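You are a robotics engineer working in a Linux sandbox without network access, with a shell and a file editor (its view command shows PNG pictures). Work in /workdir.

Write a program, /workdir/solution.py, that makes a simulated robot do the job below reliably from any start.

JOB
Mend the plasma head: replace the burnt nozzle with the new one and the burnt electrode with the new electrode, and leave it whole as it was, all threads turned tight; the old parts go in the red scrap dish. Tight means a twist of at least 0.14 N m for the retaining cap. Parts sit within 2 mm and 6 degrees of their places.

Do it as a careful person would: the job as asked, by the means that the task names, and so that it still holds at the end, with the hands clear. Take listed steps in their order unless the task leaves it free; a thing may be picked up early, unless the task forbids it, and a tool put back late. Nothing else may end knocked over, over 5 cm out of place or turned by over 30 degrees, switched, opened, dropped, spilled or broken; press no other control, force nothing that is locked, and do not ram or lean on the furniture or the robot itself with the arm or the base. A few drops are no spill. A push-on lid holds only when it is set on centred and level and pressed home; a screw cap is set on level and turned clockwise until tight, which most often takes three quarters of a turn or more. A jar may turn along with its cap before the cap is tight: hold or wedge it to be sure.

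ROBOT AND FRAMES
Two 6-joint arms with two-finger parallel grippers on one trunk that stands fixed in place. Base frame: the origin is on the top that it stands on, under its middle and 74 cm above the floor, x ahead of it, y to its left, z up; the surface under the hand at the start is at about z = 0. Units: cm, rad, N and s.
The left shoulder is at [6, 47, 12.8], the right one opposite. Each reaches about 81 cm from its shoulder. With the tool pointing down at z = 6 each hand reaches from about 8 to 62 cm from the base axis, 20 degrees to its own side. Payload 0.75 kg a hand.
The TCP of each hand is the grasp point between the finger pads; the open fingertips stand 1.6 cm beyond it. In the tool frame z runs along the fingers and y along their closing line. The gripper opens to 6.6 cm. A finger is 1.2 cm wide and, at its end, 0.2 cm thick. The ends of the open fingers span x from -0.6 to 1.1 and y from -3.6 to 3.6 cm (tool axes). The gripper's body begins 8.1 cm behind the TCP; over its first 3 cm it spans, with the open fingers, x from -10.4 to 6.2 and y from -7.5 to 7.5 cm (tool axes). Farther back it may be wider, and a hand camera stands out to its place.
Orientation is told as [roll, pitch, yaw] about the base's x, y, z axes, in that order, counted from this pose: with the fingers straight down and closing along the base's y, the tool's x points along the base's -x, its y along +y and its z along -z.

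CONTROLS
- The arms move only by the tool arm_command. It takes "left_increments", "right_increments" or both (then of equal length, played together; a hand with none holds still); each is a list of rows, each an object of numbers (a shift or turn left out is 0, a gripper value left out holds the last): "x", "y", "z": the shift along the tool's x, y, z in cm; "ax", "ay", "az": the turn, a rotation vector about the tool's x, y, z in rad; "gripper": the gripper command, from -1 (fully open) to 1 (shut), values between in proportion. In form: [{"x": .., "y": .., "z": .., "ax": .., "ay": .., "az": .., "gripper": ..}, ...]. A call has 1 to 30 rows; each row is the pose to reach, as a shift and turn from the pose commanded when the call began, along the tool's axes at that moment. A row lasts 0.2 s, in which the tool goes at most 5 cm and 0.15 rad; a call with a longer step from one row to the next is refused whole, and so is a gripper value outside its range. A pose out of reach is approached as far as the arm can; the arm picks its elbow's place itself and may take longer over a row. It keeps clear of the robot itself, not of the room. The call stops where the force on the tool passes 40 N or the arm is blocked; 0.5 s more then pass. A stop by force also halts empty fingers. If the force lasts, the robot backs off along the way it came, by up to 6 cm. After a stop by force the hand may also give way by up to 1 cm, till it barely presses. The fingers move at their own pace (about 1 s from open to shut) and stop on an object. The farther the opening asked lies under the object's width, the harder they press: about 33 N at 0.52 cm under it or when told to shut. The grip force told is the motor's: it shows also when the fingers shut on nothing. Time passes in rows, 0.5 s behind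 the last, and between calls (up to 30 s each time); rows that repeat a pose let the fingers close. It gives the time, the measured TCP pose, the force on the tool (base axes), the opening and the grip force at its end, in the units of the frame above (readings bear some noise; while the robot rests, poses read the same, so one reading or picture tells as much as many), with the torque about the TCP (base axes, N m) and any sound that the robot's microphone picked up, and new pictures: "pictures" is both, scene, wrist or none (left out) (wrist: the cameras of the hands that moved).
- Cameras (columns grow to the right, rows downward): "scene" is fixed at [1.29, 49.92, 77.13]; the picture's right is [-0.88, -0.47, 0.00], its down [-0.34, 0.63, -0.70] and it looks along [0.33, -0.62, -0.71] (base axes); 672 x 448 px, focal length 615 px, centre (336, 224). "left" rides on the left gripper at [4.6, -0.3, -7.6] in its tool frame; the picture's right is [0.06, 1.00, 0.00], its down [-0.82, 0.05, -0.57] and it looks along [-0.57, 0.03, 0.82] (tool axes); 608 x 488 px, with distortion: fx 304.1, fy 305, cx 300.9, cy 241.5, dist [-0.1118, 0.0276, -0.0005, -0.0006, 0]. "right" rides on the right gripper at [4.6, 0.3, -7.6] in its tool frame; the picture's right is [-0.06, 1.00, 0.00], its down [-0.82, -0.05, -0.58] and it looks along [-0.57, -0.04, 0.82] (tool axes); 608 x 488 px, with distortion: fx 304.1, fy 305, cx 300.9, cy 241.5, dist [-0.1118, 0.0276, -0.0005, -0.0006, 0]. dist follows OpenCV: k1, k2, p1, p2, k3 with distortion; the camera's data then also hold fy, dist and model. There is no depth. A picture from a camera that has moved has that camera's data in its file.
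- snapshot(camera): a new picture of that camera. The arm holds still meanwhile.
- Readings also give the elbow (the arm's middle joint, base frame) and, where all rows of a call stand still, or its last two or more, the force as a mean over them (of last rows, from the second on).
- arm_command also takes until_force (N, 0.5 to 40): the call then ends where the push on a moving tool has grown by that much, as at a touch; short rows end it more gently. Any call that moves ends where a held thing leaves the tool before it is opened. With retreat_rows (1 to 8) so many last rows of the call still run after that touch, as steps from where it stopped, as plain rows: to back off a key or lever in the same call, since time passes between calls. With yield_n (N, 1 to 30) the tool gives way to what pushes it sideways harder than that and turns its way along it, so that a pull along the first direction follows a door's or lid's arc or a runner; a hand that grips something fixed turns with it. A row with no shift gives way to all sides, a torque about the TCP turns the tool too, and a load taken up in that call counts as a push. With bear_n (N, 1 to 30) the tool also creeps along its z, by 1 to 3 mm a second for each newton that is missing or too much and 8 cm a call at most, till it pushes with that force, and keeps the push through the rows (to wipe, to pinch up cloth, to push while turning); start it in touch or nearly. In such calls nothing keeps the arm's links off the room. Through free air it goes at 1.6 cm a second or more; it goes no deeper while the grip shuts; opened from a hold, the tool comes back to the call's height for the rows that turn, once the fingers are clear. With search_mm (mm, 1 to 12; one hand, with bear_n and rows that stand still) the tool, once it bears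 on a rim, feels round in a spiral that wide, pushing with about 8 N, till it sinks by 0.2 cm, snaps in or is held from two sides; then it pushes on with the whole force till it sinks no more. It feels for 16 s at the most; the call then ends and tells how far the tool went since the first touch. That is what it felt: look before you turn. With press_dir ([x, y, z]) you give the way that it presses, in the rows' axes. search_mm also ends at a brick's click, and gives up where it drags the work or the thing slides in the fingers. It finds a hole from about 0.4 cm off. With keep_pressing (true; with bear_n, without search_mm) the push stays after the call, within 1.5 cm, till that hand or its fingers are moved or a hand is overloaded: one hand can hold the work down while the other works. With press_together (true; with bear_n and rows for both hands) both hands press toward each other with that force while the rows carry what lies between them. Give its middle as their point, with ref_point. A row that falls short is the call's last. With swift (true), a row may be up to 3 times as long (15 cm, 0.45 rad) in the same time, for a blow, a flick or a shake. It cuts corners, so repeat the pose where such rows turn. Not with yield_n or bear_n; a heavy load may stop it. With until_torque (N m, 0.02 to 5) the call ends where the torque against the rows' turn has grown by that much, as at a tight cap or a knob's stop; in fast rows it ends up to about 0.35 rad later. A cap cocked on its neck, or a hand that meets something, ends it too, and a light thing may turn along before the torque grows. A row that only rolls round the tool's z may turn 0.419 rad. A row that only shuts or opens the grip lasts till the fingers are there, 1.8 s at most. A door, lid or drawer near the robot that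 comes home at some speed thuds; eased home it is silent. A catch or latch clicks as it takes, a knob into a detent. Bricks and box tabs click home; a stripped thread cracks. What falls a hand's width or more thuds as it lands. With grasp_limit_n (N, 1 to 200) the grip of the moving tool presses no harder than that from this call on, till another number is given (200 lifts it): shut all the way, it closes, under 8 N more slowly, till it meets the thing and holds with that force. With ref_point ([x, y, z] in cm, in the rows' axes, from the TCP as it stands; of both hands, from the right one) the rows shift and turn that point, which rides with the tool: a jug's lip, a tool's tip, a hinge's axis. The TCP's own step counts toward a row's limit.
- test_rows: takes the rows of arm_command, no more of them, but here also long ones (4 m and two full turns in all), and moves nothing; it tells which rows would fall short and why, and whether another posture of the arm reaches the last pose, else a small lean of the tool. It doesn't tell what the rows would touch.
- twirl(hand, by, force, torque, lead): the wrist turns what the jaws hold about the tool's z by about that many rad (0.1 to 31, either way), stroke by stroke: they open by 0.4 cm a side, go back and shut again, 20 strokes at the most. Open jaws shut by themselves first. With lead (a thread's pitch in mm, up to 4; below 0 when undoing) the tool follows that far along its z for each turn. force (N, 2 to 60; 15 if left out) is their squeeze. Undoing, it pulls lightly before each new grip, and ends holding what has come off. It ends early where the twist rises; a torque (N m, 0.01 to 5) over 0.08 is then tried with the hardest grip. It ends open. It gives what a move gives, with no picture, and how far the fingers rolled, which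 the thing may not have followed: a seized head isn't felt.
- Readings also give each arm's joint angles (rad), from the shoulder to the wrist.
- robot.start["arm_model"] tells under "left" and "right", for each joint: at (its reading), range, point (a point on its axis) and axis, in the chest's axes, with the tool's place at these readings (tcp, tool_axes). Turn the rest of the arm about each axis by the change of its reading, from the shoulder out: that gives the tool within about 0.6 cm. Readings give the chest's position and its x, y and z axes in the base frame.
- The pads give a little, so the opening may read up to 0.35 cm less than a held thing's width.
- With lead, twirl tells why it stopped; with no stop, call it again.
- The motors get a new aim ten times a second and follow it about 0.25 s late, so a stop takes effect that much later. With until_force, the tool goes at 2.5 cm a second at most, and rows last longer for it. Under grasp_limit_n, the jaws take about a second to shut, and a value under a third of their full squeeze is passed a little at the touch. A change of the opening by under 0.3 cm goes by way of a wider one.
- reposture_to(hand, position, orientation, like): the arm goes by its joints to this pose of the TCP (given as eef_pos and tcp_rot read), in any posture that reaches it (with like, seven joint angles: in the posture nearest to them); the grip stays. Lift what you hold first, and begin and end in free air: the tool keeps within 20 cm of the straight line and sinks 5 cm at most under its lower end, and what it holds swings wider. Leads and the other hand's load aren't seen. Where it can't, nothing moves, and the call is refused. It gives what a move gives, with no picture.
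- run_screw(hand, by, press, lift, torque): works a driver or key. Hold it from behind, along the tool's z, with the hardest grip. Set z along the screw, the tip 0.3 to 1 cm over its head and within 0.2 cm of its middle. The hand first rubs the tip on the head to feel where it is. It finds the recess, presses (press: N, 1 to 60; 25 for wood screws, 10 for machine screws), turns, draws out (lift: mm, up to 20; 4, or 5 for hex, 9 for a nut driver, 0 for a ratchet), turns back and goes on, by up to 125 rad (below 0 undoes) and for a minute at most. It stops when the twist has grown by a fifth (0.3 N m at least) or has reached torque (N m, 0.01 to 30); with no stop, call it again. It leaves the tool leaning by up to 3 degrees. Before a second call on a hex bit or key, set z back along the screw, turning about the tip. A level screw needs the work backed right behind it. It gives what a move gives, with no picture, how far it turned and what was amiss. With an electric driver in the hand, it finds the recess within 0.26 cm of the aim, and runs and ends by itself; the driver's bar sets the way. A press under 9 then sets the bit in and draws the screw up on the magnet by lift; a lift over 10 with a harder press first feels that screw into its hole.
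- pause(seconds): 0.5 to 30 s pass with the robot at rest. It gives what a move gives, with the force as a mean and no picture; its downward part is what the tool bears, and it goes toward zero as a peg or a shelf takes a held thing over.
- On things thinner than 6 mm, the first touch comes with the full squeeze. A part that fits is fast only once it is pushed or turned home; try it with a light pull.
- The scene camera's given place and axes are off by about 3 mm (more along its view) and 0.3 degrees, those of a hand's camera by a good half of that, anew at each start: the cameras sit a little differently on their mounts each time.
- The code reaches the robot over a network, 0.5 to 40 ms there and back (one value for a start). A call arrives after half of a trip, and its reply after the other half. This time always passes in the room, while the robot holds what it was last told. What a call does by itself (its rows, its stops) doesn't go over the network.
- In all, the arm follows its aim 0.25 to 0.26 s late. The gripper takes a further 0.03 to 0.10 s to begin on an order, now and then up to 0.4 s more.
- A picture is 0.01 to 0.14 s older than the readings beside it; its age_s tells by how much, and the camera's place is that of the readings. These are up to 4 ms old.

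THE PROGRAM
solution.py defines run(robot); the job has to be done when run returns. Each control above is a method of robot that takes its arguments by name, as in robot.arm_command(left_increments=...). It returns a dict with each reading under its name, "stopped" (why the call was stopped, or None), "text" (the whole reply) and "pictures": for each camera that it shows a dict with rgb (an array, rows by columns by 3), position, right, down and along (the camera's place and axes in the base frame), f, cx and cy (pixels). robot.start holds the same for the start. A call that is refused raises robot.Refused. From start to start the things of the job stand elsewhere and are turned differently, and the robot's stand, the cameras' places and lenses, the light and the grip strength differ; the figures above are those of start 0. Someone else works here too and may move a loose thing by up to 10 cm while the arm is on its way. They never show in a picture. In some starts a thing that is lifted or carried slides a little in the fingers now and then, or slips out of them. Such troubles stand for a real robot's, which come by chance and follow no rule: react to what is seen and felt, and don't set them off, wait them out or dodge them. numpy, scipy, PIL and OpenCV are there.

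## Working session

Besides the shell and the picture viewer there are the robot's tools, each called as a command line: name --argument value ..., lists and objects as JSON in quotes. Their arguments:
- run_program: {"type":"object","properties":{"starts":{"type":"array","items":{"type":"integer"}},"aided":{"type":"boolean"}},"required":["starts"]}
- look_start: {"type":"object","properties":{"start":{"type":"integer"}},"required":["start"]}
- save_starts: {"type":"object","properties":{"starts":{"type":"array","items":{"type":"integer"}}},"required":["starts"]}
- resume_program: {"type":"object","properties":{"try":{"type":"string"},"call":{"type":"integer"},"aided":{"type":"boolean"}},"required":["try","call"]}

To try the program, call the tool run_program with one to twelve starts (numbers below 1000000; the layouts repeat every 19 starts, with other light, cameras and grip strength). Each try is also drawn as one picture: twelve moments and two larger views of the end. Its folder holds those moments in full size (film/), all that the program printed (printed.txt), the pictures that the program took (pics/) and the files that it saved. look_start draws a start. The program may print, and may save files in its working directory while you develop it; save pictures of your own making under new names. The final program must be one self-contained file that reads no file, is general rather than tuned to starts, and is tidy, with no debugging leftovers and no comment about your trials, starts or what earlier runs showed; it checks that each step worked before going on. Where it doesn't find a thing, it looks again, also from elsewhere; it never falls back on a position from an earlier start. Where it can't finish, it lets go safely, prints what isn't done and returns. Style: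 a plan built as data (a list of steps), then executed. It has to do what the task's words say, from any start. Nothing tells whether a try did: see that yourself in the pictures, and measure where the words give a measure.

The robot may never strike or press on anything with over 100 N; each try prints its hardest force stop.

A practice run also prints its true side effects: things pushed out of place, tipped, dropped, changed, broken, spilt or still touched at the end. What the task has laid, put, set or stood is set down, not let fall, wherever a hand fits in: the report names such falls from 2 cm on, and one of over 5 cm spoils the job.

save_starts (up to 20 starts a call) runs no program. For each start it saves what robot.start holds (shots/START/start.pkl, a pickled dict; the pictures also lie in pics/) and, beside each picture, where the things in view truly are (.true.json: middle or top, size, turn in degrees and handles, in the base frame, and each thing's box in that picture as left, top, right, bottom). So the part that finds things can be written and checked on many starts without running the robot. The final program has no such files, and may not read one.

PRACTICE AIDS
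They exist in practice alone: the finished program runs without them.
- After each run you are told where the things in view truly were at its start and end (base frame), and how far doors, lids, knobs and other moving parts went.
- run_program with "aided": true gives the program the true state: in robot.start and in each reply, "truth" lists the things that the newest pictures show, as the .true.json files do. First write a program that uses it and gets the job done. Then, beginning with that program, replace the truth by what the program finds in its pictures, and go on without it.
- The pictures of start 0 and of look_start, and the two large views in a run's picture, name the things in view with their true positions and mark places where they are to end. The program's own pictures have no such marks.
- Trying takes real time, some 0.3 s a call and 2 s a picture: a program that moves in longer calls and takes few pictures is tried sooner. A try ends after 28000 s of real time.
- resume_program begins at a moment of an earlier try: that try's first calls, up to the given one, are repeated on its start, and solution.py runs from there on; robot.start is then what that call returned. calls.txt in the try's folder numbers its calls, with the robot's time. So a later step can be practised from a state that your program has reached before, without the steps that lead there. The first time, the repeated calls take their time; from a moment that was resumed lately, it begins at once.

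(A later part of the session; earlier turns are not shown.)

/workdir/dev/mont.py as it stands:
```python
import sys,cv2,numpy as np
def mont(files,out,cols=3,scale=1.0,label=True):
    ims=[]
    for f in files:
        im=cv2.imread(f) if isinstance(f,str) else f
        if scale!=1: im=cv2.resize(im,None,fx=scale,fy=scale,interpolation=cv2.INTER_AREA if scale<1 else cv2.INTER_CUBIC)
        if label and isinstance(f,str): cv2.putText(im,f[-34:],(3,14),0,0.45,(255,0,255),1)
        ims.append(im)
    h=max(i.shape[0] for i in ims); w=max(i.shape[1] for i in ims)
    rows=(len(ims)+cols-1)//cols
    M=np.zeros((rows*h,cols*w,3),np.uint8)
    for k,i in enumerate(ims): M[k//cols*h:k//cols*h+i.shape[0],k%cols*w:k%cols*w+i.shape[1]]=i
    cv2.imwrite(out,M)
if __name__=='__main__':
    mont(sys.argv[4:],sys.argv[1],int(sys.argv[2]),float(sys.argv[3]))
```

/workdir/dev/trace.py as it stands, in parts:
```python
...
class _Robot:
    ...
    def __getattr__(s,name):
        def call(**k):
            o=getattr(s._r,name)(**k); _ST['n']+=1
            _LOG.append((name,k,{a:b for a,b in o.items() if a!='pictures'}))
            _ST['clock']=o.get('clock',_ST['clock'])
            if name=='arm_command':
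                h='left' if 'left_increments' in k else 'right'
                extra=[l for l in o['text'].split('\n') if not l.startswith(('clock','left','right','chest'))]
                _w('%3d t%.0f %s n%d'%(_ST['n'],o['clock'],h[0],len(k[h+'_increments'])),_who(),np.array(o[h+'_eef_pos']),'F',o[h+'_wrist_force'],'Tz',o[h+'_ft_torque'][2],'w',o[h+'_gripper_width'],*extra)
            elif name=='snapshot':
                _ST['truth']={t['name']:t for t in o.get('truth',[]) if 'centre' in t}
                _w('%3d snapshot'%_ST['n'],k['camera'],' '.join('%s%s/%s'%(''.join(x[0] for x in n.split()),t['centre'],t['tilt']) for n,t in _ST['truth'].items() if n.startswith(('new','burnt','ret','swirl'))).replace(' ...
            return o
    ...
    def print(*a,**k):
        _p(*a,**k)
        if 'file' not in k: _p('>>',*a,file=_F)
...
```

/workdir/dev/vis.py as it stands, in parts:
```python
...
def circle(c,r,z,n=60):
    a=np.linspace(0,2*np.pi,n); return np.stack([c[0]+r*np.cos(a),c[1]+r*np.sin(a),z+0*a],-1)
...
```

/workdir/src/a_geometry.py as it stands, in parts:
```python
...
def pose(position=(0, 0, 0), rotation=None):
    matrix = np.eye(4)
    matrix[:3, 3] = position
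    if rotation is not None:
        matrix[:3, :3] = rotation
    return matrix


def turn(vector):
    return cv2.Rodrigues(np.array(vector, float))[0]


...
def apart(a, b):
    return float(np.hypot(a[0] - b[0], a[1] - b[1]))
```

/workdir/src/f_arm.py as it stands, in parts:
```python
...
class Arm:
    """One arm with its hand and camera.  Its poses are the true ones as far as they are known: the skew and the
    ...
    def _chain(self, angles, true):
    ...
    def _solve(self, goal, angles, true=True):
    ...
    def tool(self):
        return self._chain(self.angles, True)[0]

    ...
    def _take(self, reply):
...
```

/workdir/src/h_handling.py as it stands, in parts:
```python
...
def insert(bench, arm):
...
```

View /workdir/runs/009_start12/film.png

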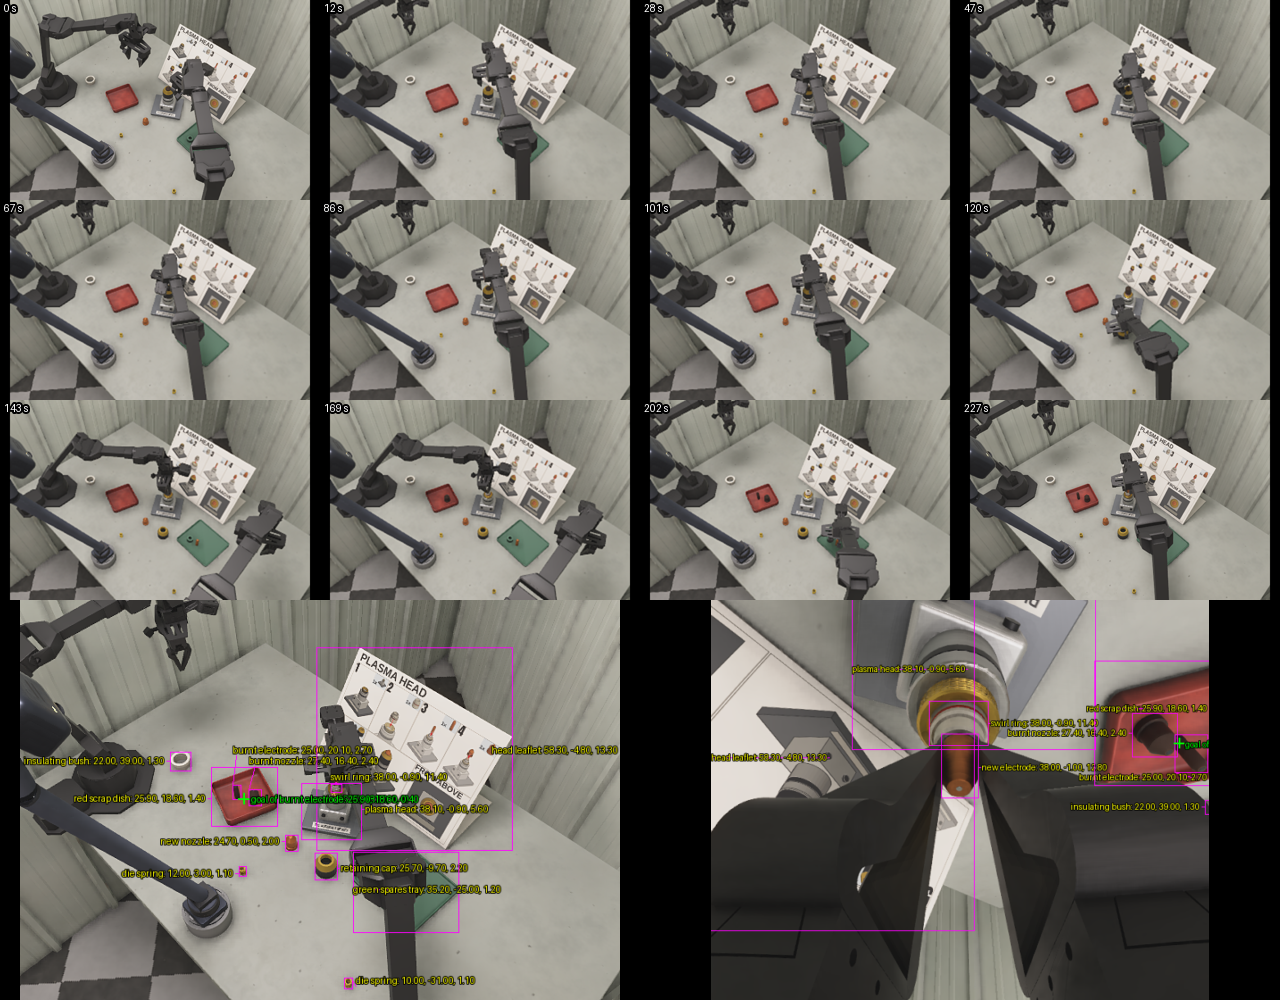

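```bash
cd /workdir; cut -c1-200 runs/009_start12/trace.txt | sed -n '/== put the burnt electrode/,$p' | sed -e 's/ rc\[[^ ]*//' | head -150
```

```text
== put the burnt electrode in the dish
124 t166 l n15 move<travel<take<scrap [37.93 -1.22 20.38] F [1.9, -2.7, 5.1] Tz 0.04 w 3.46
125 snapshot left sr[38.1,-0.8,11.4]/0 ne[32.2,-24.0,2.8]/0 nn[24.7,0.5,2.0]/0 bn[27.4,16.4,2.4]/0 be[38.1,-0.8,12.3]/0
      fit see_head<sight 0.70/395 at [37.91 -1.14 -0.07] tilt 0.2 moved [ 0.03  0.04 -0.07]
      fit see_head<sight 0.83/315 at [37.9  -1.12 -0.04] tilt 0.1 moved [ 0.01 -0.01  0.04]
      fit see_mounted<sight 0.53/50 at [37.94 -1.1   9.94] tilt 0.2 moved [-0.   -0.   -0.06]
126 t168 l n4 move<settle<close_in<take [37.87 -1.14 16.68] F [12.3, -20.9, 5.3] Tz 0.04 w 3.46
127 snapshot left sr[38.1,-0.8,11.4]/0 ne[32.2,-24.0,2.8]/0 nn[24.7,0.5,2.0]/0 bn[27.4,16.4,2.4]/0 be[38.1,-0.8,12.3]/0
      fit see_head<sight 0.84/286 at [37.96 -1.07  0.01] tilt 0.1 moved [-0.01  0.02  0.01]
      fit see_mounted<sight 0.60/50 at [37.93 -1.08  9.94] tilt 0.3 moved [ 0. -0.  0.]
128 t169 l n2 move<settle<close_in<take [38.02 -1.19 15.33] F [11.2, -18.6, 3.9] Tz 0.02 w 3.46
129 snapshot left sr[38.1,-0.8,11.4]/0 ne[32.2,-24.0,2.8]/0 nn[24.7,0.5,2.0]/0 bn[27.4,16.4,2.4]/0 be[38.1,-0.8,12.3]/0
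      fit see_head<sight 0.84/279 at [37.92 -1.13 -0.  ] tilt 0.0 moved [-0.03 -0.05 -0.  ]
      fit see_mounted<sight 0.61/51 at [37.9  -1.13  9.95] tilt 0.4 moved [-0.   -0.    0.01]
130 t170 l n1 move<settle<close_in<take [38.06 -1.19 14.49] F [12.5, -18.0, 3.7] Tz 0.0 w 3.46
131 t171 l n1 move<settle<close_in<take [37.87 -1.25 14.22] F [13.2, -18.5, 4.4] Tz -0.01 w 3.46
132 t172 l n1 move<settle<close_in<take [37.91 -1.23 14.67] F [-0.5, 0.8, -6.3] Tz -0.04 w 3.46
133 t172 l n1 move<settle<close_in<take [38.03 -1.21 14.49] F [12.2, -18.3, 4.0] Tz 0.02 w 3.46
134 t174 l n5 shut<grasp<take<scrap [38.02 -1.21 14.78] F [2.5, -3.6, 3.5] Tz 0.01 w 1.2
135 t176 l n4 move<lift<scrap<<module> [38.03 -1.19 15.57] F [-11.3, 16.6, -5.5] Tz -0.02 w 1.2
136 t178 l n7 move<lift<scrap<<module> [38.05 -1.27 18.55] F [-12.1, 17.2, -8.0] Tz 0.01 w 1.2
137 t181 l n13 move<travel<bring<scrap [24.88 19.4  16.15] F [0.2, -0.6, 4.0] Tz 0.01 w 1.2
138 snapshot left sr[38.1,-0.9,11.4]/0 ne[32.2,-24.0,2.8]/0 nn[24.7,0.5,2.0]/0 bn[27.4,16.4,2.4]/0 be[24.9,19.8,13.7]/0
      fit see_loose<scrap 0.78/91 at [25.77 18.38 -0.15] tilt 0.2 moved [ 0. -0. -0.]
139 t184 l n9 move<travel<bring<scrap [25.02 19.72  9.07] F [0.9, -0.2, 4.9] Tz -0.05 w 1.2
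140 snapshot left sr[38.1,-0.9,11.4]/0 ne[32.2,-24.0,2.8]/0 nn[24.7,0.5,2.0]/0 bn[27.4,16.4,2.4]/0 be[25.1,20.2,6.6]/0
      fit see_loose<scrap 0.87/83 at [25.73 18.32 -0.13] tilt 0.1 moved [-0.04 -0.07  0.02]
141 t185 l n4 move<settle<set_down<scrap [24.87 19.68  6.07] F [1.3, 0.1, 4.8] Tz 0.0 w 1.2
142 t186 l n2 move<set_down<scrap<<module> [24.83 19.73  5.51] F [0.2, -0.8, 4.7] Tz 0.0 w 1.2
143 t187 l n1 move<set_down<scrap<<module> [24.86 19.69  5.21] F [1.0, -0.6, 4.7] Tz -0.04 w 1.2
144 t188 l n1 move<set_down<scrap<<module> [24.9  19.61  5.12] F [0.7, 0.2, 10.7] Tz -0.02 w 1.2
145 t188 l n2 move<set_down<scrap<<module> [25.   19.5   5.11] F [-1.2, 0.0, 13.9] Tz -0.03 w 1.2
146 t190 l n3 release<let_go<set_down<scrap [24.92 19.57  4.94] F [2.3, -3.8, -4.7] Tz -0.02 w 3.5
147 t191 l n4 move<let_go<set_down<scrap [24.91 19.63  8.39] F [0.4, 0.4, -7.3] Tz -0.01 w 3.5
== put the new electrode in
148 t195 l n17 move<travel<go_home<make_ready [31.78 45.11 25.65] F [-6.7, -0.3, -5.9] Tz 0.02 w 6.62
149 t199 r n16 move<travel<take<fit_part [ 32.46 -23.62  10.53] F [0.2, 0.9, 5.2] Tz 0.0 w 3.54
150 snapshot right sr[38.1,-0.9,11.4]/0 ne[32.2,-24.0,2.8]/0 nn[24.7,0.5,2.0]/0 bn[27.4,16.4,2.4]/0 be[25.0,20.1,2.7]/0
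      fit see_loose<sight 0.99/155 at [ 32.6  -24.41   0.18] tilt 0.7 moved [-0.01 -0.    0.  ]
151 t200 r n4 move<settle<close_in<take [ 32.7  -24.37   7.02] F [0.5, 2.0, 5.5] Tz -0.06 w 3.54
152 snapshot right sr[38.1,-0.9,11.4]/0 ne[32.2,-24.0,2.8]/0 nn[24.7,0.5,2.0]/0 bn[27.4,16.4,2.4]/0 be[25.0,20.1,2.7]/0
      fit see_loose<sight 1.00/153 at [ 32.49 -24.35   0.28] tilt 0.8 moved [-0.11  0.06  0.1 ]
153 t202 r n3 move<settle<close_in<take [ 32.65 -24.22   4.91] F [1.6, 0.4, 4.8] Tz -0.08 w 3.54
154 snapshot right sr[38.1,-0.9,11.4]/0 ne[32.2,-24.0,2.8]/0 nn[24.7,0.5,2.0]/0 bn[27.4,16.4,2.4]/0 be[25.0,20.1,2.7]/0
      fit see_loose<sight 0.99/150 at [ 32.45 -24.31   0.36] tilt 0.9 moved [-0.04  0.04  0.08]
155 t202 r n1 move<settle<close_in<take [ 32.57 -24.22   4.51] F [1.1, 0.7, 3.9] Tz -0.04 w 3.54
156 t204 r n5 shut<grasp<take<fit_part [ 32.57 -24.21   4.49] F [1.6, 1.1, -0.9] Tz 0.03 w 1.17
157 t205 r n4 move<lift<fit_part<<module> [ 32.51 -24.28   5.6 ] F [0.6, 0.1, -8.4] Tz 0.01 w 1.17
158 t207 r n4 move<lift<fit_part<<module> [ 32.54 -24.27   7.73] F [1.3, 0.1, -7.0] Tz 0.03 w 1.17
159 t211 r n17 move<travel<bring<fit_part [38.11 -0.86 19.07] F [14.6, 19.1, 6.6] Tz 0.01 w 1.17
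160 snapshot right sr[38.1,-0.9,11.4]/0 ne[37.6,-0.7,17.4]/1 nn[24.7,0.5,2.0]/0 bn[27.4,16.4,2.4]/0 be[25.0,20.1,2.7]/0
      fit see_head<insert 0.71/294 at [38.45 -1.25 -0.02] tilt 0.2 moved [ 0.6  -0.11 -0.02]
      fit see_head<insert 0.85/269 at [38.45 -1.24 -0.03] tilt 0.2 moved [ 0.   -0.   -0.01]
      fit see_held<insert 0.70/98 at [37.99 -0.99 14.87] tilt 2.3 moved [ 0.07  0.14 -0.08]
161 t212 r n2 move<settle<line_up<insert [38.48 -1.19 17.67] F [12.2, 19.5, 5.5] Tz 0.01 w 1.17
162 t213 r n1 move<settle<line_up<insert [38.49 -1.19 17.66] F [10.7, 17.1, 4.2] Tz -0.04 w 1.17
163 t213 r n1 move<settle<line_up<insert [38.49 -1.19 17.67] F [7.6, 12.2, 1.9] Tz 0.02 w 1.17
164 t214 r n1 move<settle<line_up<insert [38.49 -1.19 17.69] F [8.3, 12.5, 1.5] Tz -0.04 w 1.17
165 snapshot right sr[38.1,-0.9,11.4]/0 ne[38.0,-1.0,16.0]/1 nn[24.7,0.5,2.0]/0 bn[27.4,16.4,2.4]/0 be[25.0,20.1,2.7]/0
      fit see_head<watch 0.87/265 at [38.49 -1.22 -0.01] tilt 0.0 moved [-0.03  0.03 -0.01]
      fit see_held<watch 0.69/99 at [38.52 -1.23 13.45] tilt 1.0 moved [ 0.02  0.03 -0.04]
166 t215 r n1 move<settle<line_up<insert [38.43 -1.22 16.65] F [12.2, 16.6, 4.1] Tz -0.03 w 1.17
167 t216 r n1 move<settle<line_up<insert [38.35 -1.21 16.88] F [-0.1, 0.3, -5.2] Tz -0.01 w 1.17
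168 t216 r n1 move<settle<line_up<insert [38.39 -1.21 16.94] F [-0.6, -0.2, -6.2] Tz -0.02 w 1.17
169 t217 r n1 move<settle<line_up<insert [38.26 -1.33 17.12] F [-0.8, 0.3, -5.7] Tz -0.01 w 1.17
170 snapshot right sr[38.1,-0.9,11.4]/0 ne[37.8,-1.1,15.4]/1 nn[24.7,0.5,2.0]/0 bn[27.4,16.4,2.4]/0 be[25.0,20.1,2.7]/0
      fit see_head<watch 0.89/276 at [38.48 -1.2  -0.02] tilt 0.0 moved [ 0.    0.   -0.02]
      fit see_held<watch 0.70/100 at [38.3  -1.31 12.88] tilt 0.9 moved [ 0.01  0.01 -0.02]
171 t218 r n1 move<settle<line_up<insert [38.35 -1.2  16.77] F [10.7, 16.7, 5.1] Tz 0.0 w 1.17
172 t219 r n1 move<settle<line_up<insert [38.42 -1.13 17.2 ] F [-0.2, -1.5, -6.4] Tz 0.02 w 1.17
173 t220 r n1 move<settle<line_up<insert [38.54 -1.21 17.03] F [8.5, 11.6, 1.3] Tz 0.01 w 1.17
174 t220 r n1 move<settle<line_up<insert [38.52 -1.2  17.05] F [4.4, 6.5, -1.4] Tz -0.01 w 1.17
175 snapshot right sr[38.1,-0.9,11.4]/0 ne[38.1,-1.0,15.4]/2 nn[24.7,0.5,2.0]/0 bn[27.4,16.4,2.4]/0 be[25.0,20.1,2.7]/0
      fit see_head<watch 0.87/263 at [38.47 -1.22  0.  ] tilt 0.0 moved [-0.01 -0.02  0.  ]
      fit see_held<watch 0.68/98 at [38.61 -1.19 12.8 ] tilt 0.2 moved [ 0.01  0.01 -0.01]
176 t221 r n1 move<settle<line_up<insert [38.42 -1.28 17.05] F [2.5, 2.6, -2.9] Tz 0.04 w 1.17
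177 t222 r n1 move<settle<line_up<insert [38.36 -1.33 16.73] F [13.2, 17.6, 3.9] Tz 0.0 w 1.17
178 t223 r n1 move<settle<line_up<insert [38.39 -1.31 16.95] F [0.8, -0.8, -5.2] Tz 0.04 w 1.17
179 t223 r n1 move<settle<line_up<insert [38.38 -1.29 17.03] F [11.8, 16.2, 4.5] Tz -0.04 w 1.17
180 snapshot right sr[38.1,-0.9,11.4]/0 ne[38.0,-1.1,15.3]/2 nn[24.7,0.5,2.0]/0 bn[27.4,16.4,2.4]/0 be[25.0,20.1,2.7]/0
      fit see_head<watch 0.87/264 at [38.48 -1.22  0.01] tilt 0.0 moved [0.01 0.   0.01]
      fit see_held<watch 0.67/97 at [38.49 -1.28 12.76] tilt 0.5 moved [ 0.    0.01 -0.01]
181 t224 r n2 move<push_home<insert<fit_part [38.37 -1.32 15.96] F [12.2, 18.2, 3.5] Tz 0.02 w 1.17
182 snapshot right sr[38.0,-1.0,11.5]/6 ne[37.9,-1.1,14.3]/1 nn[24.7,0.5,2.0]/0 bn[27.4,16.4,2.4]/0 be[25.0,20.1,2.7]/0
      fit see_head<watch 0.89/270 at [38.44 -1.25 -0.  ] tilt 0.0 moved [-0.03 -0.03 -0.  ]
      fit see_held<watch 0.64/71 at [38.39 -1.39 11.68] tilt 1.5 moved [-0.01 -0.02  0.01]
183 t226 r n4 move<push_home<insert<fit_part [38.36 -1.29 15.18] F [11.3, 17.9, 3.0] Tz 0.03 w 1.17
184 snapshot right sr[38.0,-1.0,11.5]/7 ne[38.0,-1.1,13.5]/2 nn[24.7,0.5,2.0]/0 bn[27.4,16.4,2.4]/0 be[25.0,20.1,2.7]/0
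      fit see_head<watch 0.90/267 at [38.45 -1.2  -0.02] tilt 0.0 moved [ 0.01  0.04 -0.02]
      fit see_held<watch 0.60/56 at [38.41 -1.32 10.94] tilt 1.2 moved [-0.01 -0.01  0.  ]
185 t227 r n3 move<push_home<insert<fit_part [38.3  -1.26 14.47] F [10.6, 15.2, 4.4] Tz -0.07 w 1.17
186 snapshot right sr[38.0,-0.9,11.4]/2 ne[38.0,-1.0,12.8]/4 nn[24.7,0.5,2.0]/0 bn[27.4,16.4,2.4]/0 be[25.0,20.1,2.7]/0
      fit see_head<watch 0.89/255 at [38.43 -1.2  -0.01] tilt 0.0 moved [-0.02  0.01 -0.01]
      fit see_held<watch 0.49/39 at [38.5  -1.11 10.17] tilt 0.9 moved [ 0.05  0.05 -0.05]
>> Trouble in 'put the new electrode in': the new electrode cannot be made out in the fingers
wall 291.75995564460754 cpu 11.496662027
```

```bash
cd /workdir && cut -c1-200 runs/009_start4/trace.txt | sed -n '/== put the burnt electrode/,$p' | head -30; ls runs/009_start4/pics | tail -8
```

```text
== put the burnt electrode in the dish
101 t143 l n15 move<travel<take<scrap [34.09  9.95 19.51] F [10.8, -13.1, 4.1] Tz 0.0 w 3.49
102 snapshot left sr[33.8,10.3,11.4]/0 ne[38.4,-20.7,2.8]/0 nn[9.0,-8.3,2.0]/0 rc[19.0,14.2,2.2]/0 bn[33.7,25.8,2.4]/0 be[33.8,10.4,12.3]/0
      fit see_head<sight 0.62/380 at [33.91 10.38 -0.13] tilt 0.1 moved [ 0.    0.01 -0.13]
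      fit see_head<sight 0.80/339 at [33.91 10.38 -0.13] tilt 0.1 moved [ 0.01 -0.   -0.  ]
      fit see_mounted<sight 0.33/32 at [33.93 10.42  9.88] tilt 0.5 moved [ 0.    0.01 -0.12]
>> Trouble in 'put the burnt electrode in the dish': the burnt electrode cannot be made out on the head
== put the burnt electrode in the dish
103 t145 l n1 move<travel<take<scrap [34.06  9.99 19.51] F [9.1, -12.9, 3.4] Tz -0.03 w 3.49
104 snapshot left sr[33.8,10.3,11.4]/0 ne[38.4,-20.7,2.8]/0 nn[9.0,-8.3,2.0]/0 rc[19.0,14.2,2.2]/0 bn[33.7,25.8,2.4]/0 be[33.8,10.4,12.3]/0
      fit see_head<sight 0.63/384 at [33.92 10.42  0.04] tilt 0.0 moved [-0.01 -0.01  0.04]
      fit see_head<sight 0.81/341 at [33.92 10.42  0.05] tilt 0.0 moved [ 0.01 -0.01  0.  ]
      fit see_mounted<sight 0.35/34 at [33.92 10.41  9.88] tilt 0.4 moved [-0.    0.01 -0.12]
>> Trouble in 'put the burnt electrode in the dish': the burnt electrode cannot be made out on the head
== put the burnt electrode in the dish
105 t146 l n1 move<travel<take<scrap [34.13 10.05 19.51] F [7.8, -9.5, 2.5] Tz 0.01 w 3.49
106 snapshot left sr[33.8,10.3,11.4]/0 ne[38.4,-20.7,2.8]/0 nn[9.0,-8.3,2.0]/0 rc[19.0,14.2,2.2]/0 bn[33.7,25.8,2.4]/0 be[33.8,10.4,12.3]/0
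      fit see_head<sight 0.64/391 at [33.93 10.4  -0.02] tilt 0.0 moved [ 0.01 -0.   -0.02]
      fit see_head<sight 0.81/344 at [33.93 10.4  -0.01] tilt 0.0 moved [ 0.   -0.01  0.01]
      fit see_mounted<sight 0.41/40 at [33.94 10.4   9.88] tilt 0.4 moved [ 0.    0.01 -0.12]
>> Trouble in 'put the burnt electrode in the dish': the burnt electrode cannot be made out on the head
>> Not done: put the burnt electrode in the dish; put the new electrode in; put the new nozzle on; put the cap on; screw the cap tight; take the hands away
wall 183.63352489471436 cpu 7.94973521
113_left.json
113_left.png
123_left.json
123_left.png
125_left.json
125_left.png
127_left.json
127_left.png
```

```bash
cd /workdir && cat dev/S.py; cat > dev/joints.py <<'EOF'
import sys, pickle, numpy as np
sys.path.insert(0,'dev')
import S
np.set_printoptions(suppress=True,linewidth=250,precision=1)
class R: pass
def load(run):
    start,log,fits=pickle.load(open(f'runs/{run}/log.pkl','rb'))
    r=R(); r.start=start
    arms={s:S.Arm(r,s) for s in('left','right')}
    out=[]
    for n,(name,k,o) in enumerate(log,1):
        if name!='arm_command': continue
        for side,a in arms.items():
            rows=k.get(side+'_increments')
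            if rows is None: continue
            q0=a.angles.copy(); aim0=a.aim
            c0=a._solve(aim0,q0,true=False)
            cs=[]
            for row in rows:
                aim=aim0@S.pose([row[x] for x in 'xyz'],S.turn([row[x] for x in('ax','ay','az')]))
                c=a._solve(aim,cs[-1] if cs else q0,true=False); cs.append(c if c is not None else q0)
            read=a._take(o); a.aim=read if o['stopped'] else aim
            out.append(dict(n=n,side=side,q0=q0,c0=c0,cs=np.array(cs),q=a.angles.copy(),o=o,k=k,raw=np.array(o[side+'_joint angles'])))
    return out
if __name__=='__main__':
    for d in load(sys.argv[1]):
        if int(sys.argv[2])<=d['n']<=int(sys.argv[3]):
            print(d['n'],d['side'][0],len(d['cs']),'dcmd',1000*(d['cs'][-1]-d['c0']),'dq',1000*(d['q']-d['q0']),'c-q',1000*(d['cs'][-1]-d['q']))
EOF
python3 dev/joints.py 009_start12 148 186
```

```text
import glob as _g
exec(''.join(open(f).read() for f in sorted(_g.glob('/workdir/src/*.py'))))
148 l 17 dcmd [-894.3 -194.5 -412.7   -4.9  869.2 -323.3] dq [-902.6 -227.8 -400.7    8.9  866.9 -322.9] c-q [  9.4  19.8 -21.3 -17.9   6.6   5.8]
149 r 16 dcmd [ 642.8  264.3  277.4  -18.5 -734.3  363.9] dq [ 651.1  264.4  250.4  -29.4 -711.   374.3] c-q [-0.3  9.6  9.  -4.2 -7.5 -3.8]
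151 r 4 dcmd [ -23.4   49.4   79.6   -3.  -129.3  -11.9] dq [ -23.9   48.    75.9    1.5 -126.1  -18.4] c-q [  0.2  10.9  12.7  -8.8 -10.7   2.7]
153 r 3 dcmd [ 10.1  39.6  32.1  -8.8 -71.7  15.4] dq [  6.   42.   32.6  -9.8 -78.2  11.6] c-q [ 4.3  8.5 12.1 -7.8 -4.1  6.5]
155 r 1 dcmd [  2.    8.7   5.7  -2.9 -12.9   6. ] dq [  4.    7.5   6.9  -7.5 -12.9   8.2] c-q [ 2.3  9.8 11.  -3.2 -4.1  4.3]
156 r 5 dcmd [ -1.6 -19.6  -7.    2.4   1.   -3. ] dq [ 0.5  0.2  0.7 -0.9 -1.8  3.2] c-q [  0.2 -10.    3.2   0.1  -1.3  -1.8]
157 r 4 dcmd [  0.4 -38.1 -19.7   6.1  32.7  -2.8] dq [  0.  -30.9  -4.5   1.3  25.4  -0.3] c-q [  0.6 -17.2 -12.    4.9   5.9  -4.3]
158 r 4 dcmd [ -0.1 -40.7 -33.    5.6  73.9  -7.9] dq [ -0.2 -40.4 -34.8   5.1  75.2  -5.8] c-q [  0.6 -17.5 -10.2   5.4   4.7  -6.4]
159 r 17 dcmd [  244.2   673.6 -1432.7    21.7   773.3   -45. ] dq [  240.7   703.5 -1469.9    25.5   791.6   -56.2] c-q [  4.1 -47.4  27.    1.6 -13.6   4.7]
161 r 2 dcmd [  -9.7  -49.7  141.2  -21.3 -118.6   -2.7] dq [  -2.1  -52.4  144.7  -18.7 -118.     1.7] c-q [ -3.4 -44.7  23.5  -1.  -14.3   0.3]
162 r 1 dcmd [-0.6 -0.   4.3  8.3 -3.4 -2.2] dq [-1.9  0.3 -0.3  5.  -0.1 -0.2] c-q [ -2.2 -45.   28.1   2.3 -17.6  -1.6]
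163 r 1 dcmd [ 2.9  0.  -0.  -6.7 -2.7 -0.3] dq [ 0.  -2.2  3.8 -0.1 -3.6  0.2] c-q [  0.7 -42.8  24.3  -4.3 -16.7  -2.2]
164 r 1 dcmd [ 0.  -0.   0.  -0.4 -0.  -0.4] dq [ 0.   0.1 -0.9  0.   0.8 -0. ] c-q [  0.7 -42.9  25.3  -4.7 -17.5  -2.5]
166 r 1 dcmd [  3.9 -15.5  54.2  -1.8 -46.5   9.2] dq [  4.  -16.4  64.9  -9.9 -55.    6.5] c-q [  0.7 -42.   14.6   3.3  -9.    0.1]
167 r 1 dcmd [ -5.5  -0.  -19.9   7.1  11.6  -5.5] dq [-0.1 -4.1 -0.3  4.   1.3 -0.7] c-q [ -4.7 -37.9  -5.    6.4   1.4  -4.6]
168 r 1 dcmd [-1.   0.  -0.4  1.4  0.7 -1.1] dq [-0.6 -0.6 -0.6  0.1 -0.8 -0.6] c-q [ -5.  -37.2  -4.9   7.7   2.8  -5.1]
169 r 1 dcmd [-0.7 -0.   9.8  1.4  1.  -0.8] dq [-2.6 -1.  -5.5  9.4 13.2 -2.4] c-q [ -3.2 -36.2  10.5  -0.3  -9.4  -3.5]
171 r 1 dcmd [  2.7  -4.9  19.1  -5.3 -20.2   3.5] dq [  0.6  -1.6  15.7  -2.  -22.1   0.2] c-q [ -1.1 -39.5  13.8  -3.6  -7.6  -0.1]
172 r 1 dcmd [  0.    0.  -20.   -1.    7.8   3. ] dq [ -0.2   0.9 -15.1  -0.4   8.3   1.3] c-q [ -1.  -40.3   8.9  -4.2  -8.1   1.5]
173 r 1 dcmd [ 0.  -0.1 19.6 -0.8 -6.7 -5.9] dq [ 0.5  0.4  5.2 -8.8 -4.4 -0.1] c-q [ -1.5 -40.8  23.3   3.7 -10.3  -4.3]
174 r 1 dcmd [-2.9 -0.   1.2  6.2 -0.3  2.7] dq [-2.5 -1.2  1.2  8.1 -1.3 -1.4] c-q [ -1.9 -39.7  23.3   1.8  -9.4  -0.2]
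176 r 1 dcmd [ 5.5 -1.5 -6.   0.3  5.5  2.9] dq [ 0.2 -1.3  1.5  1.3  4.7 -1.2] c-q [  3.4 -39.9  15.8   0.9  -8.6   3.9]
177 r 1 dcmd [ 0.5  0.   7.9 -3.  -5.7  0.8] dq [ 0.5 -2.  13.8 -0.3 -8.7  2. ] c-q [  3.4 -37.8   9.9  -1.8  -5.7   2.7]
178 r 1 dcmd [  0.3  -0.  -16.   -0.6   5.7  -3.3] dq [  0.5   1.6 -10.   -2.1   7.4   0.3] c-q [  3.2 -39.4   3.8  -0.4  -7.3  -0.9]
179 r 1 dcmd [-2.9 -0.1 13.8  1.5 -4.2  0. ] dq [ 0.4 -3.2  3.4 -0.2 -4.2  0.7] c-q [ -0.1 -36.4  14.2   1.3  -7.4  -1.5]
181 r 2 dcmd [ -0.1  -6.9  42.    1.1 -38.2   5.2] dq [ -0.4  -1.1  37.1   0.3 -32.1  -0.3] c-q [  0.1 -42.1  19.1   2.1 -13.5   4. ]
183 r 4 dcmd [  0.4 -16.5  64.1  -2.9 -61.4   3.6] dq [  0.4 -16.1  56.2  -0.6 -57.1   2. ] c-q [  0.1 -42.5  27.1  -0.1 -17.8   5.6]
185 r 3 dcmd [ -0.7  -8.4  43.5   3.3 -47.1   0.4] dq [ -0.3 -18.5  58.4   3.4 -61.1   0.5] c-q [ -0.3 -32.4  12.   -0.2  -3.8   5.5]
```

```bash
cd /workdir && cat > dev/fits.py <<'EOF'
# overlay of the fit marks on the pictures:  fits.py run out callno...
import sys, pickle, glob, cv2, numpy as np
run,out=sys.argv[1:3]; want=[int(x) for x in sys.argv[3:]]
start,log,fits=pickle.load(open(f'runs/{run}/log.pkl','rb'))
snaps=[n for n,(name,k,o) in enumerate(log,1) if name=='snapshot']
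files=[f for f in sorted(glob.glob(f'runs/{run}/pics/*.png'),key=lambda f:int(f.split('/')[-1].split('_')[0])) if not f.split('/')[-1].startswith('000')]
tiles=[]
for n in want:
    im=cv2.imread(files[snaps.index(n)]); mine=[f for f in fits if f[0]==n and len(f[2])]
    last=mine[-1][2] if mine else np.array([[300,240.]])
    c=(last.min(0)+last.max(0))/2; h=int(max(70,(last.max(0)-last.min(0)).max()/2+25)); 
    x0,y0=int(c[0]-h),int(c[1]-h); s=420/(2*h)
    M=np.array([[s,0,-s*x0+s/2-.5],[0,s,-s*y0+s/2-.5]]); t=cv2.warpAffine(im,M,(420,420),flags=cv2.INTER_CUBIC)
    t=(255*(t/255.)**0.7).astype(np.uint8)
    for f,col in zip(mine[::-1][:2],[(0,255,0),(255,128,0)]):
        for p in f[2]: cv2.circle(t,tuple(np.round(M@[p[0],p[1],1]).astype(int)),1,col,-1)
    cv2.putText(t,str(n),(5,20),0,.6,(0,0,255),2); tiles.append(t)
while len(tiles)%3 and len(tiles)>3: tiles.append(0*tiles[0])
cv2.imwrite(f'view/{out}.png',np.vstack([np.hstack(tiles[i:i+3]) for i in range(0,len(tiles),3)]))
EOF
python3 dev/fits.py 009_start4 a 102 && python3 dev/fits.py 009_start12 b 129 160 180 182 184 186 && python3 dev/mont.py view/c.png 2 1 view/a.png view/b.png 2>&1 | tail -1; ls view/*.png | tail -3
```

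```text
view/a.png
view/b.png
view/c.png
```

```bash
cd /workdir && cat dev/plot.py | head -40; cat > dev/lagfit.py <<'EOF'
import sys, pickle, numpy as np, cv2
sys.path.insert(0,'dev')
import S, joints
np.set_printoptions(suppress=True,linewidth=250,precision=2)
rows=[]
for ri,run in enumerate(sys.argv[1:]):
    start=pickle.load(open(f'runs/{run}/log.pkl','rb'))[0]
    r=joints.R(); r.start=start; arms={s:S.Arm(r,s) for s in('left','right')}
    for d in joints.load(run):
        a=arms[d['side']]; tool,J,_=a._chain(d['q'],False); o=d['o']
        w=np.r_[np.array(o[d['side']+'_wrist_force'])/100,o[d['side']+'_ft_torque']]
        tau=J.T@w
        last=d['cs'][-1]-(d['cs'][-2] if len(d['cs'])>1 else d['c0'])
        rows.append(dict(run=ri,n=d['n'],side=d['side'],tau=tau,e=1000*(d['cs'][-1]-d['q']),dq=1000*(d['q']-d['q0']),q=d['q'],r=S.apart(tool[:3,3],a.shoulder),rw=S.apart(tool[:3,3]-20*tool[:3,2],a.shoulder),nrows=len(d['cs']),last=1000*last,grip='gripper' in d['k'][d['side']+'_increments'][0],w=o[d['side']+'_gripper_width']))
pickle.dump(rows,open('dev/lagrows.pkl','wb'))
def scatter(x,y,cols,title,W=400,H=300):
    im=np.full((H,W,3),255,np.uint8); x0,x1,y0,y1=x.min(),x.max(),y.min(),y.max()
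    X=lambda v:int(30+(v-x0)/(x1-x0+1e-9)*(W-40)); Y=lambda v:int(H-20-(v-y0)/(y1-y0+1e-9)*(H-40))
    cv2.line(im,(X(0),0),(X(0),H),(200,200,200)); cv2.line(im,(0,Y(0)),(W,Y(0)),(200,200,200))
    for a,b,c in zip(x,y,cols): cv2.circle(im,(X(a),Y(b)),2,c,-1)
    cv2.putText(im,'%s x %.2f..%.2f y %.1f..%.1f'%(title,x0,x1,y0,y1),(2,12),0,.42,(0,0,0)); return im
g=lambda k:np.array([r[k] for r in rows])
pal=[(255,0,0),(0,160,0),(0,0,255),(200,0,200),(0,160,200),(0,0,0)]
t=[scatter(g('tau')[:,j],g('e')[:,j],[pal[(2*r['run']+(r['side']=='left'))%6] for r in rows],'j%d tau/e'%j) for j in range(6)]
t+=[scatter(g('rw'),g('e')[:,j],[(0,0,255) if r['dq'][j]>4 else (255,0,0) if r['dq'][j]<-4 else (170,170,170) for r in rows],'j%d rw/e'%j) for j in range(6)]
cv2.imwrite('view/a.png',np.vstack([np.hstack(t[i:i+3]) for i in range(0,12,3)]))
EOF
python3 dev/lagfit.py 009_start0 009_start4 009_start12
```

```text
import numpy as np, cv2
COL=[(200,60,0),(0,100,255),(0,150,0),(150,0,150),(0,0,0),(150,150,0)]
def panel(series,w=560,h=190,title='',lines=True):
    im=np.full((h,w,3),255,np.uint8)
    X=np.concatenate([np.asarray(s[0],float) for s in series]);Y=np.concatenate([np.asarray(s[1],float) for s in series])
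    x0,x1,y0,y1=X.min(),X.max()+1e-9,Y.min(),Y.max()+1e-9
    f=lambda x,y:(int(45+(x-x0)/(x1-x0)*(w-55)),int(h-18-(y-y0)/(y1-y0)*(h-32)))
    for y in np.linspace(y0,y1,5):
        cv2.line(im,f(x0,y),f(x1,y),(220,220,220)); cv2.putText(im,'%.3g'%y,(0,f(x0,y)[1]+4),0,.35,(0,0,0))
    for x in np.linspace(x0,x1,6): cv2.putText(im,'%.3g'%x,(f(x,y0)[0]-10,h-3),0,.35,(0,0,0))
    for k,(xs,ys) in enumerate(series):
        P=[f(a,b) for a,b in zip(xs,ys)]
        for p in P: cv2.circle(im,p,2,COL[k%6],-1)
        if lines: cv2.polylines(im,[np.int32(P)],False,COL[k%6],1,cv2.LINE_AA)
    cv2.putText(im,title,(50,11),0,.4,(0,0,0))
    return im
```

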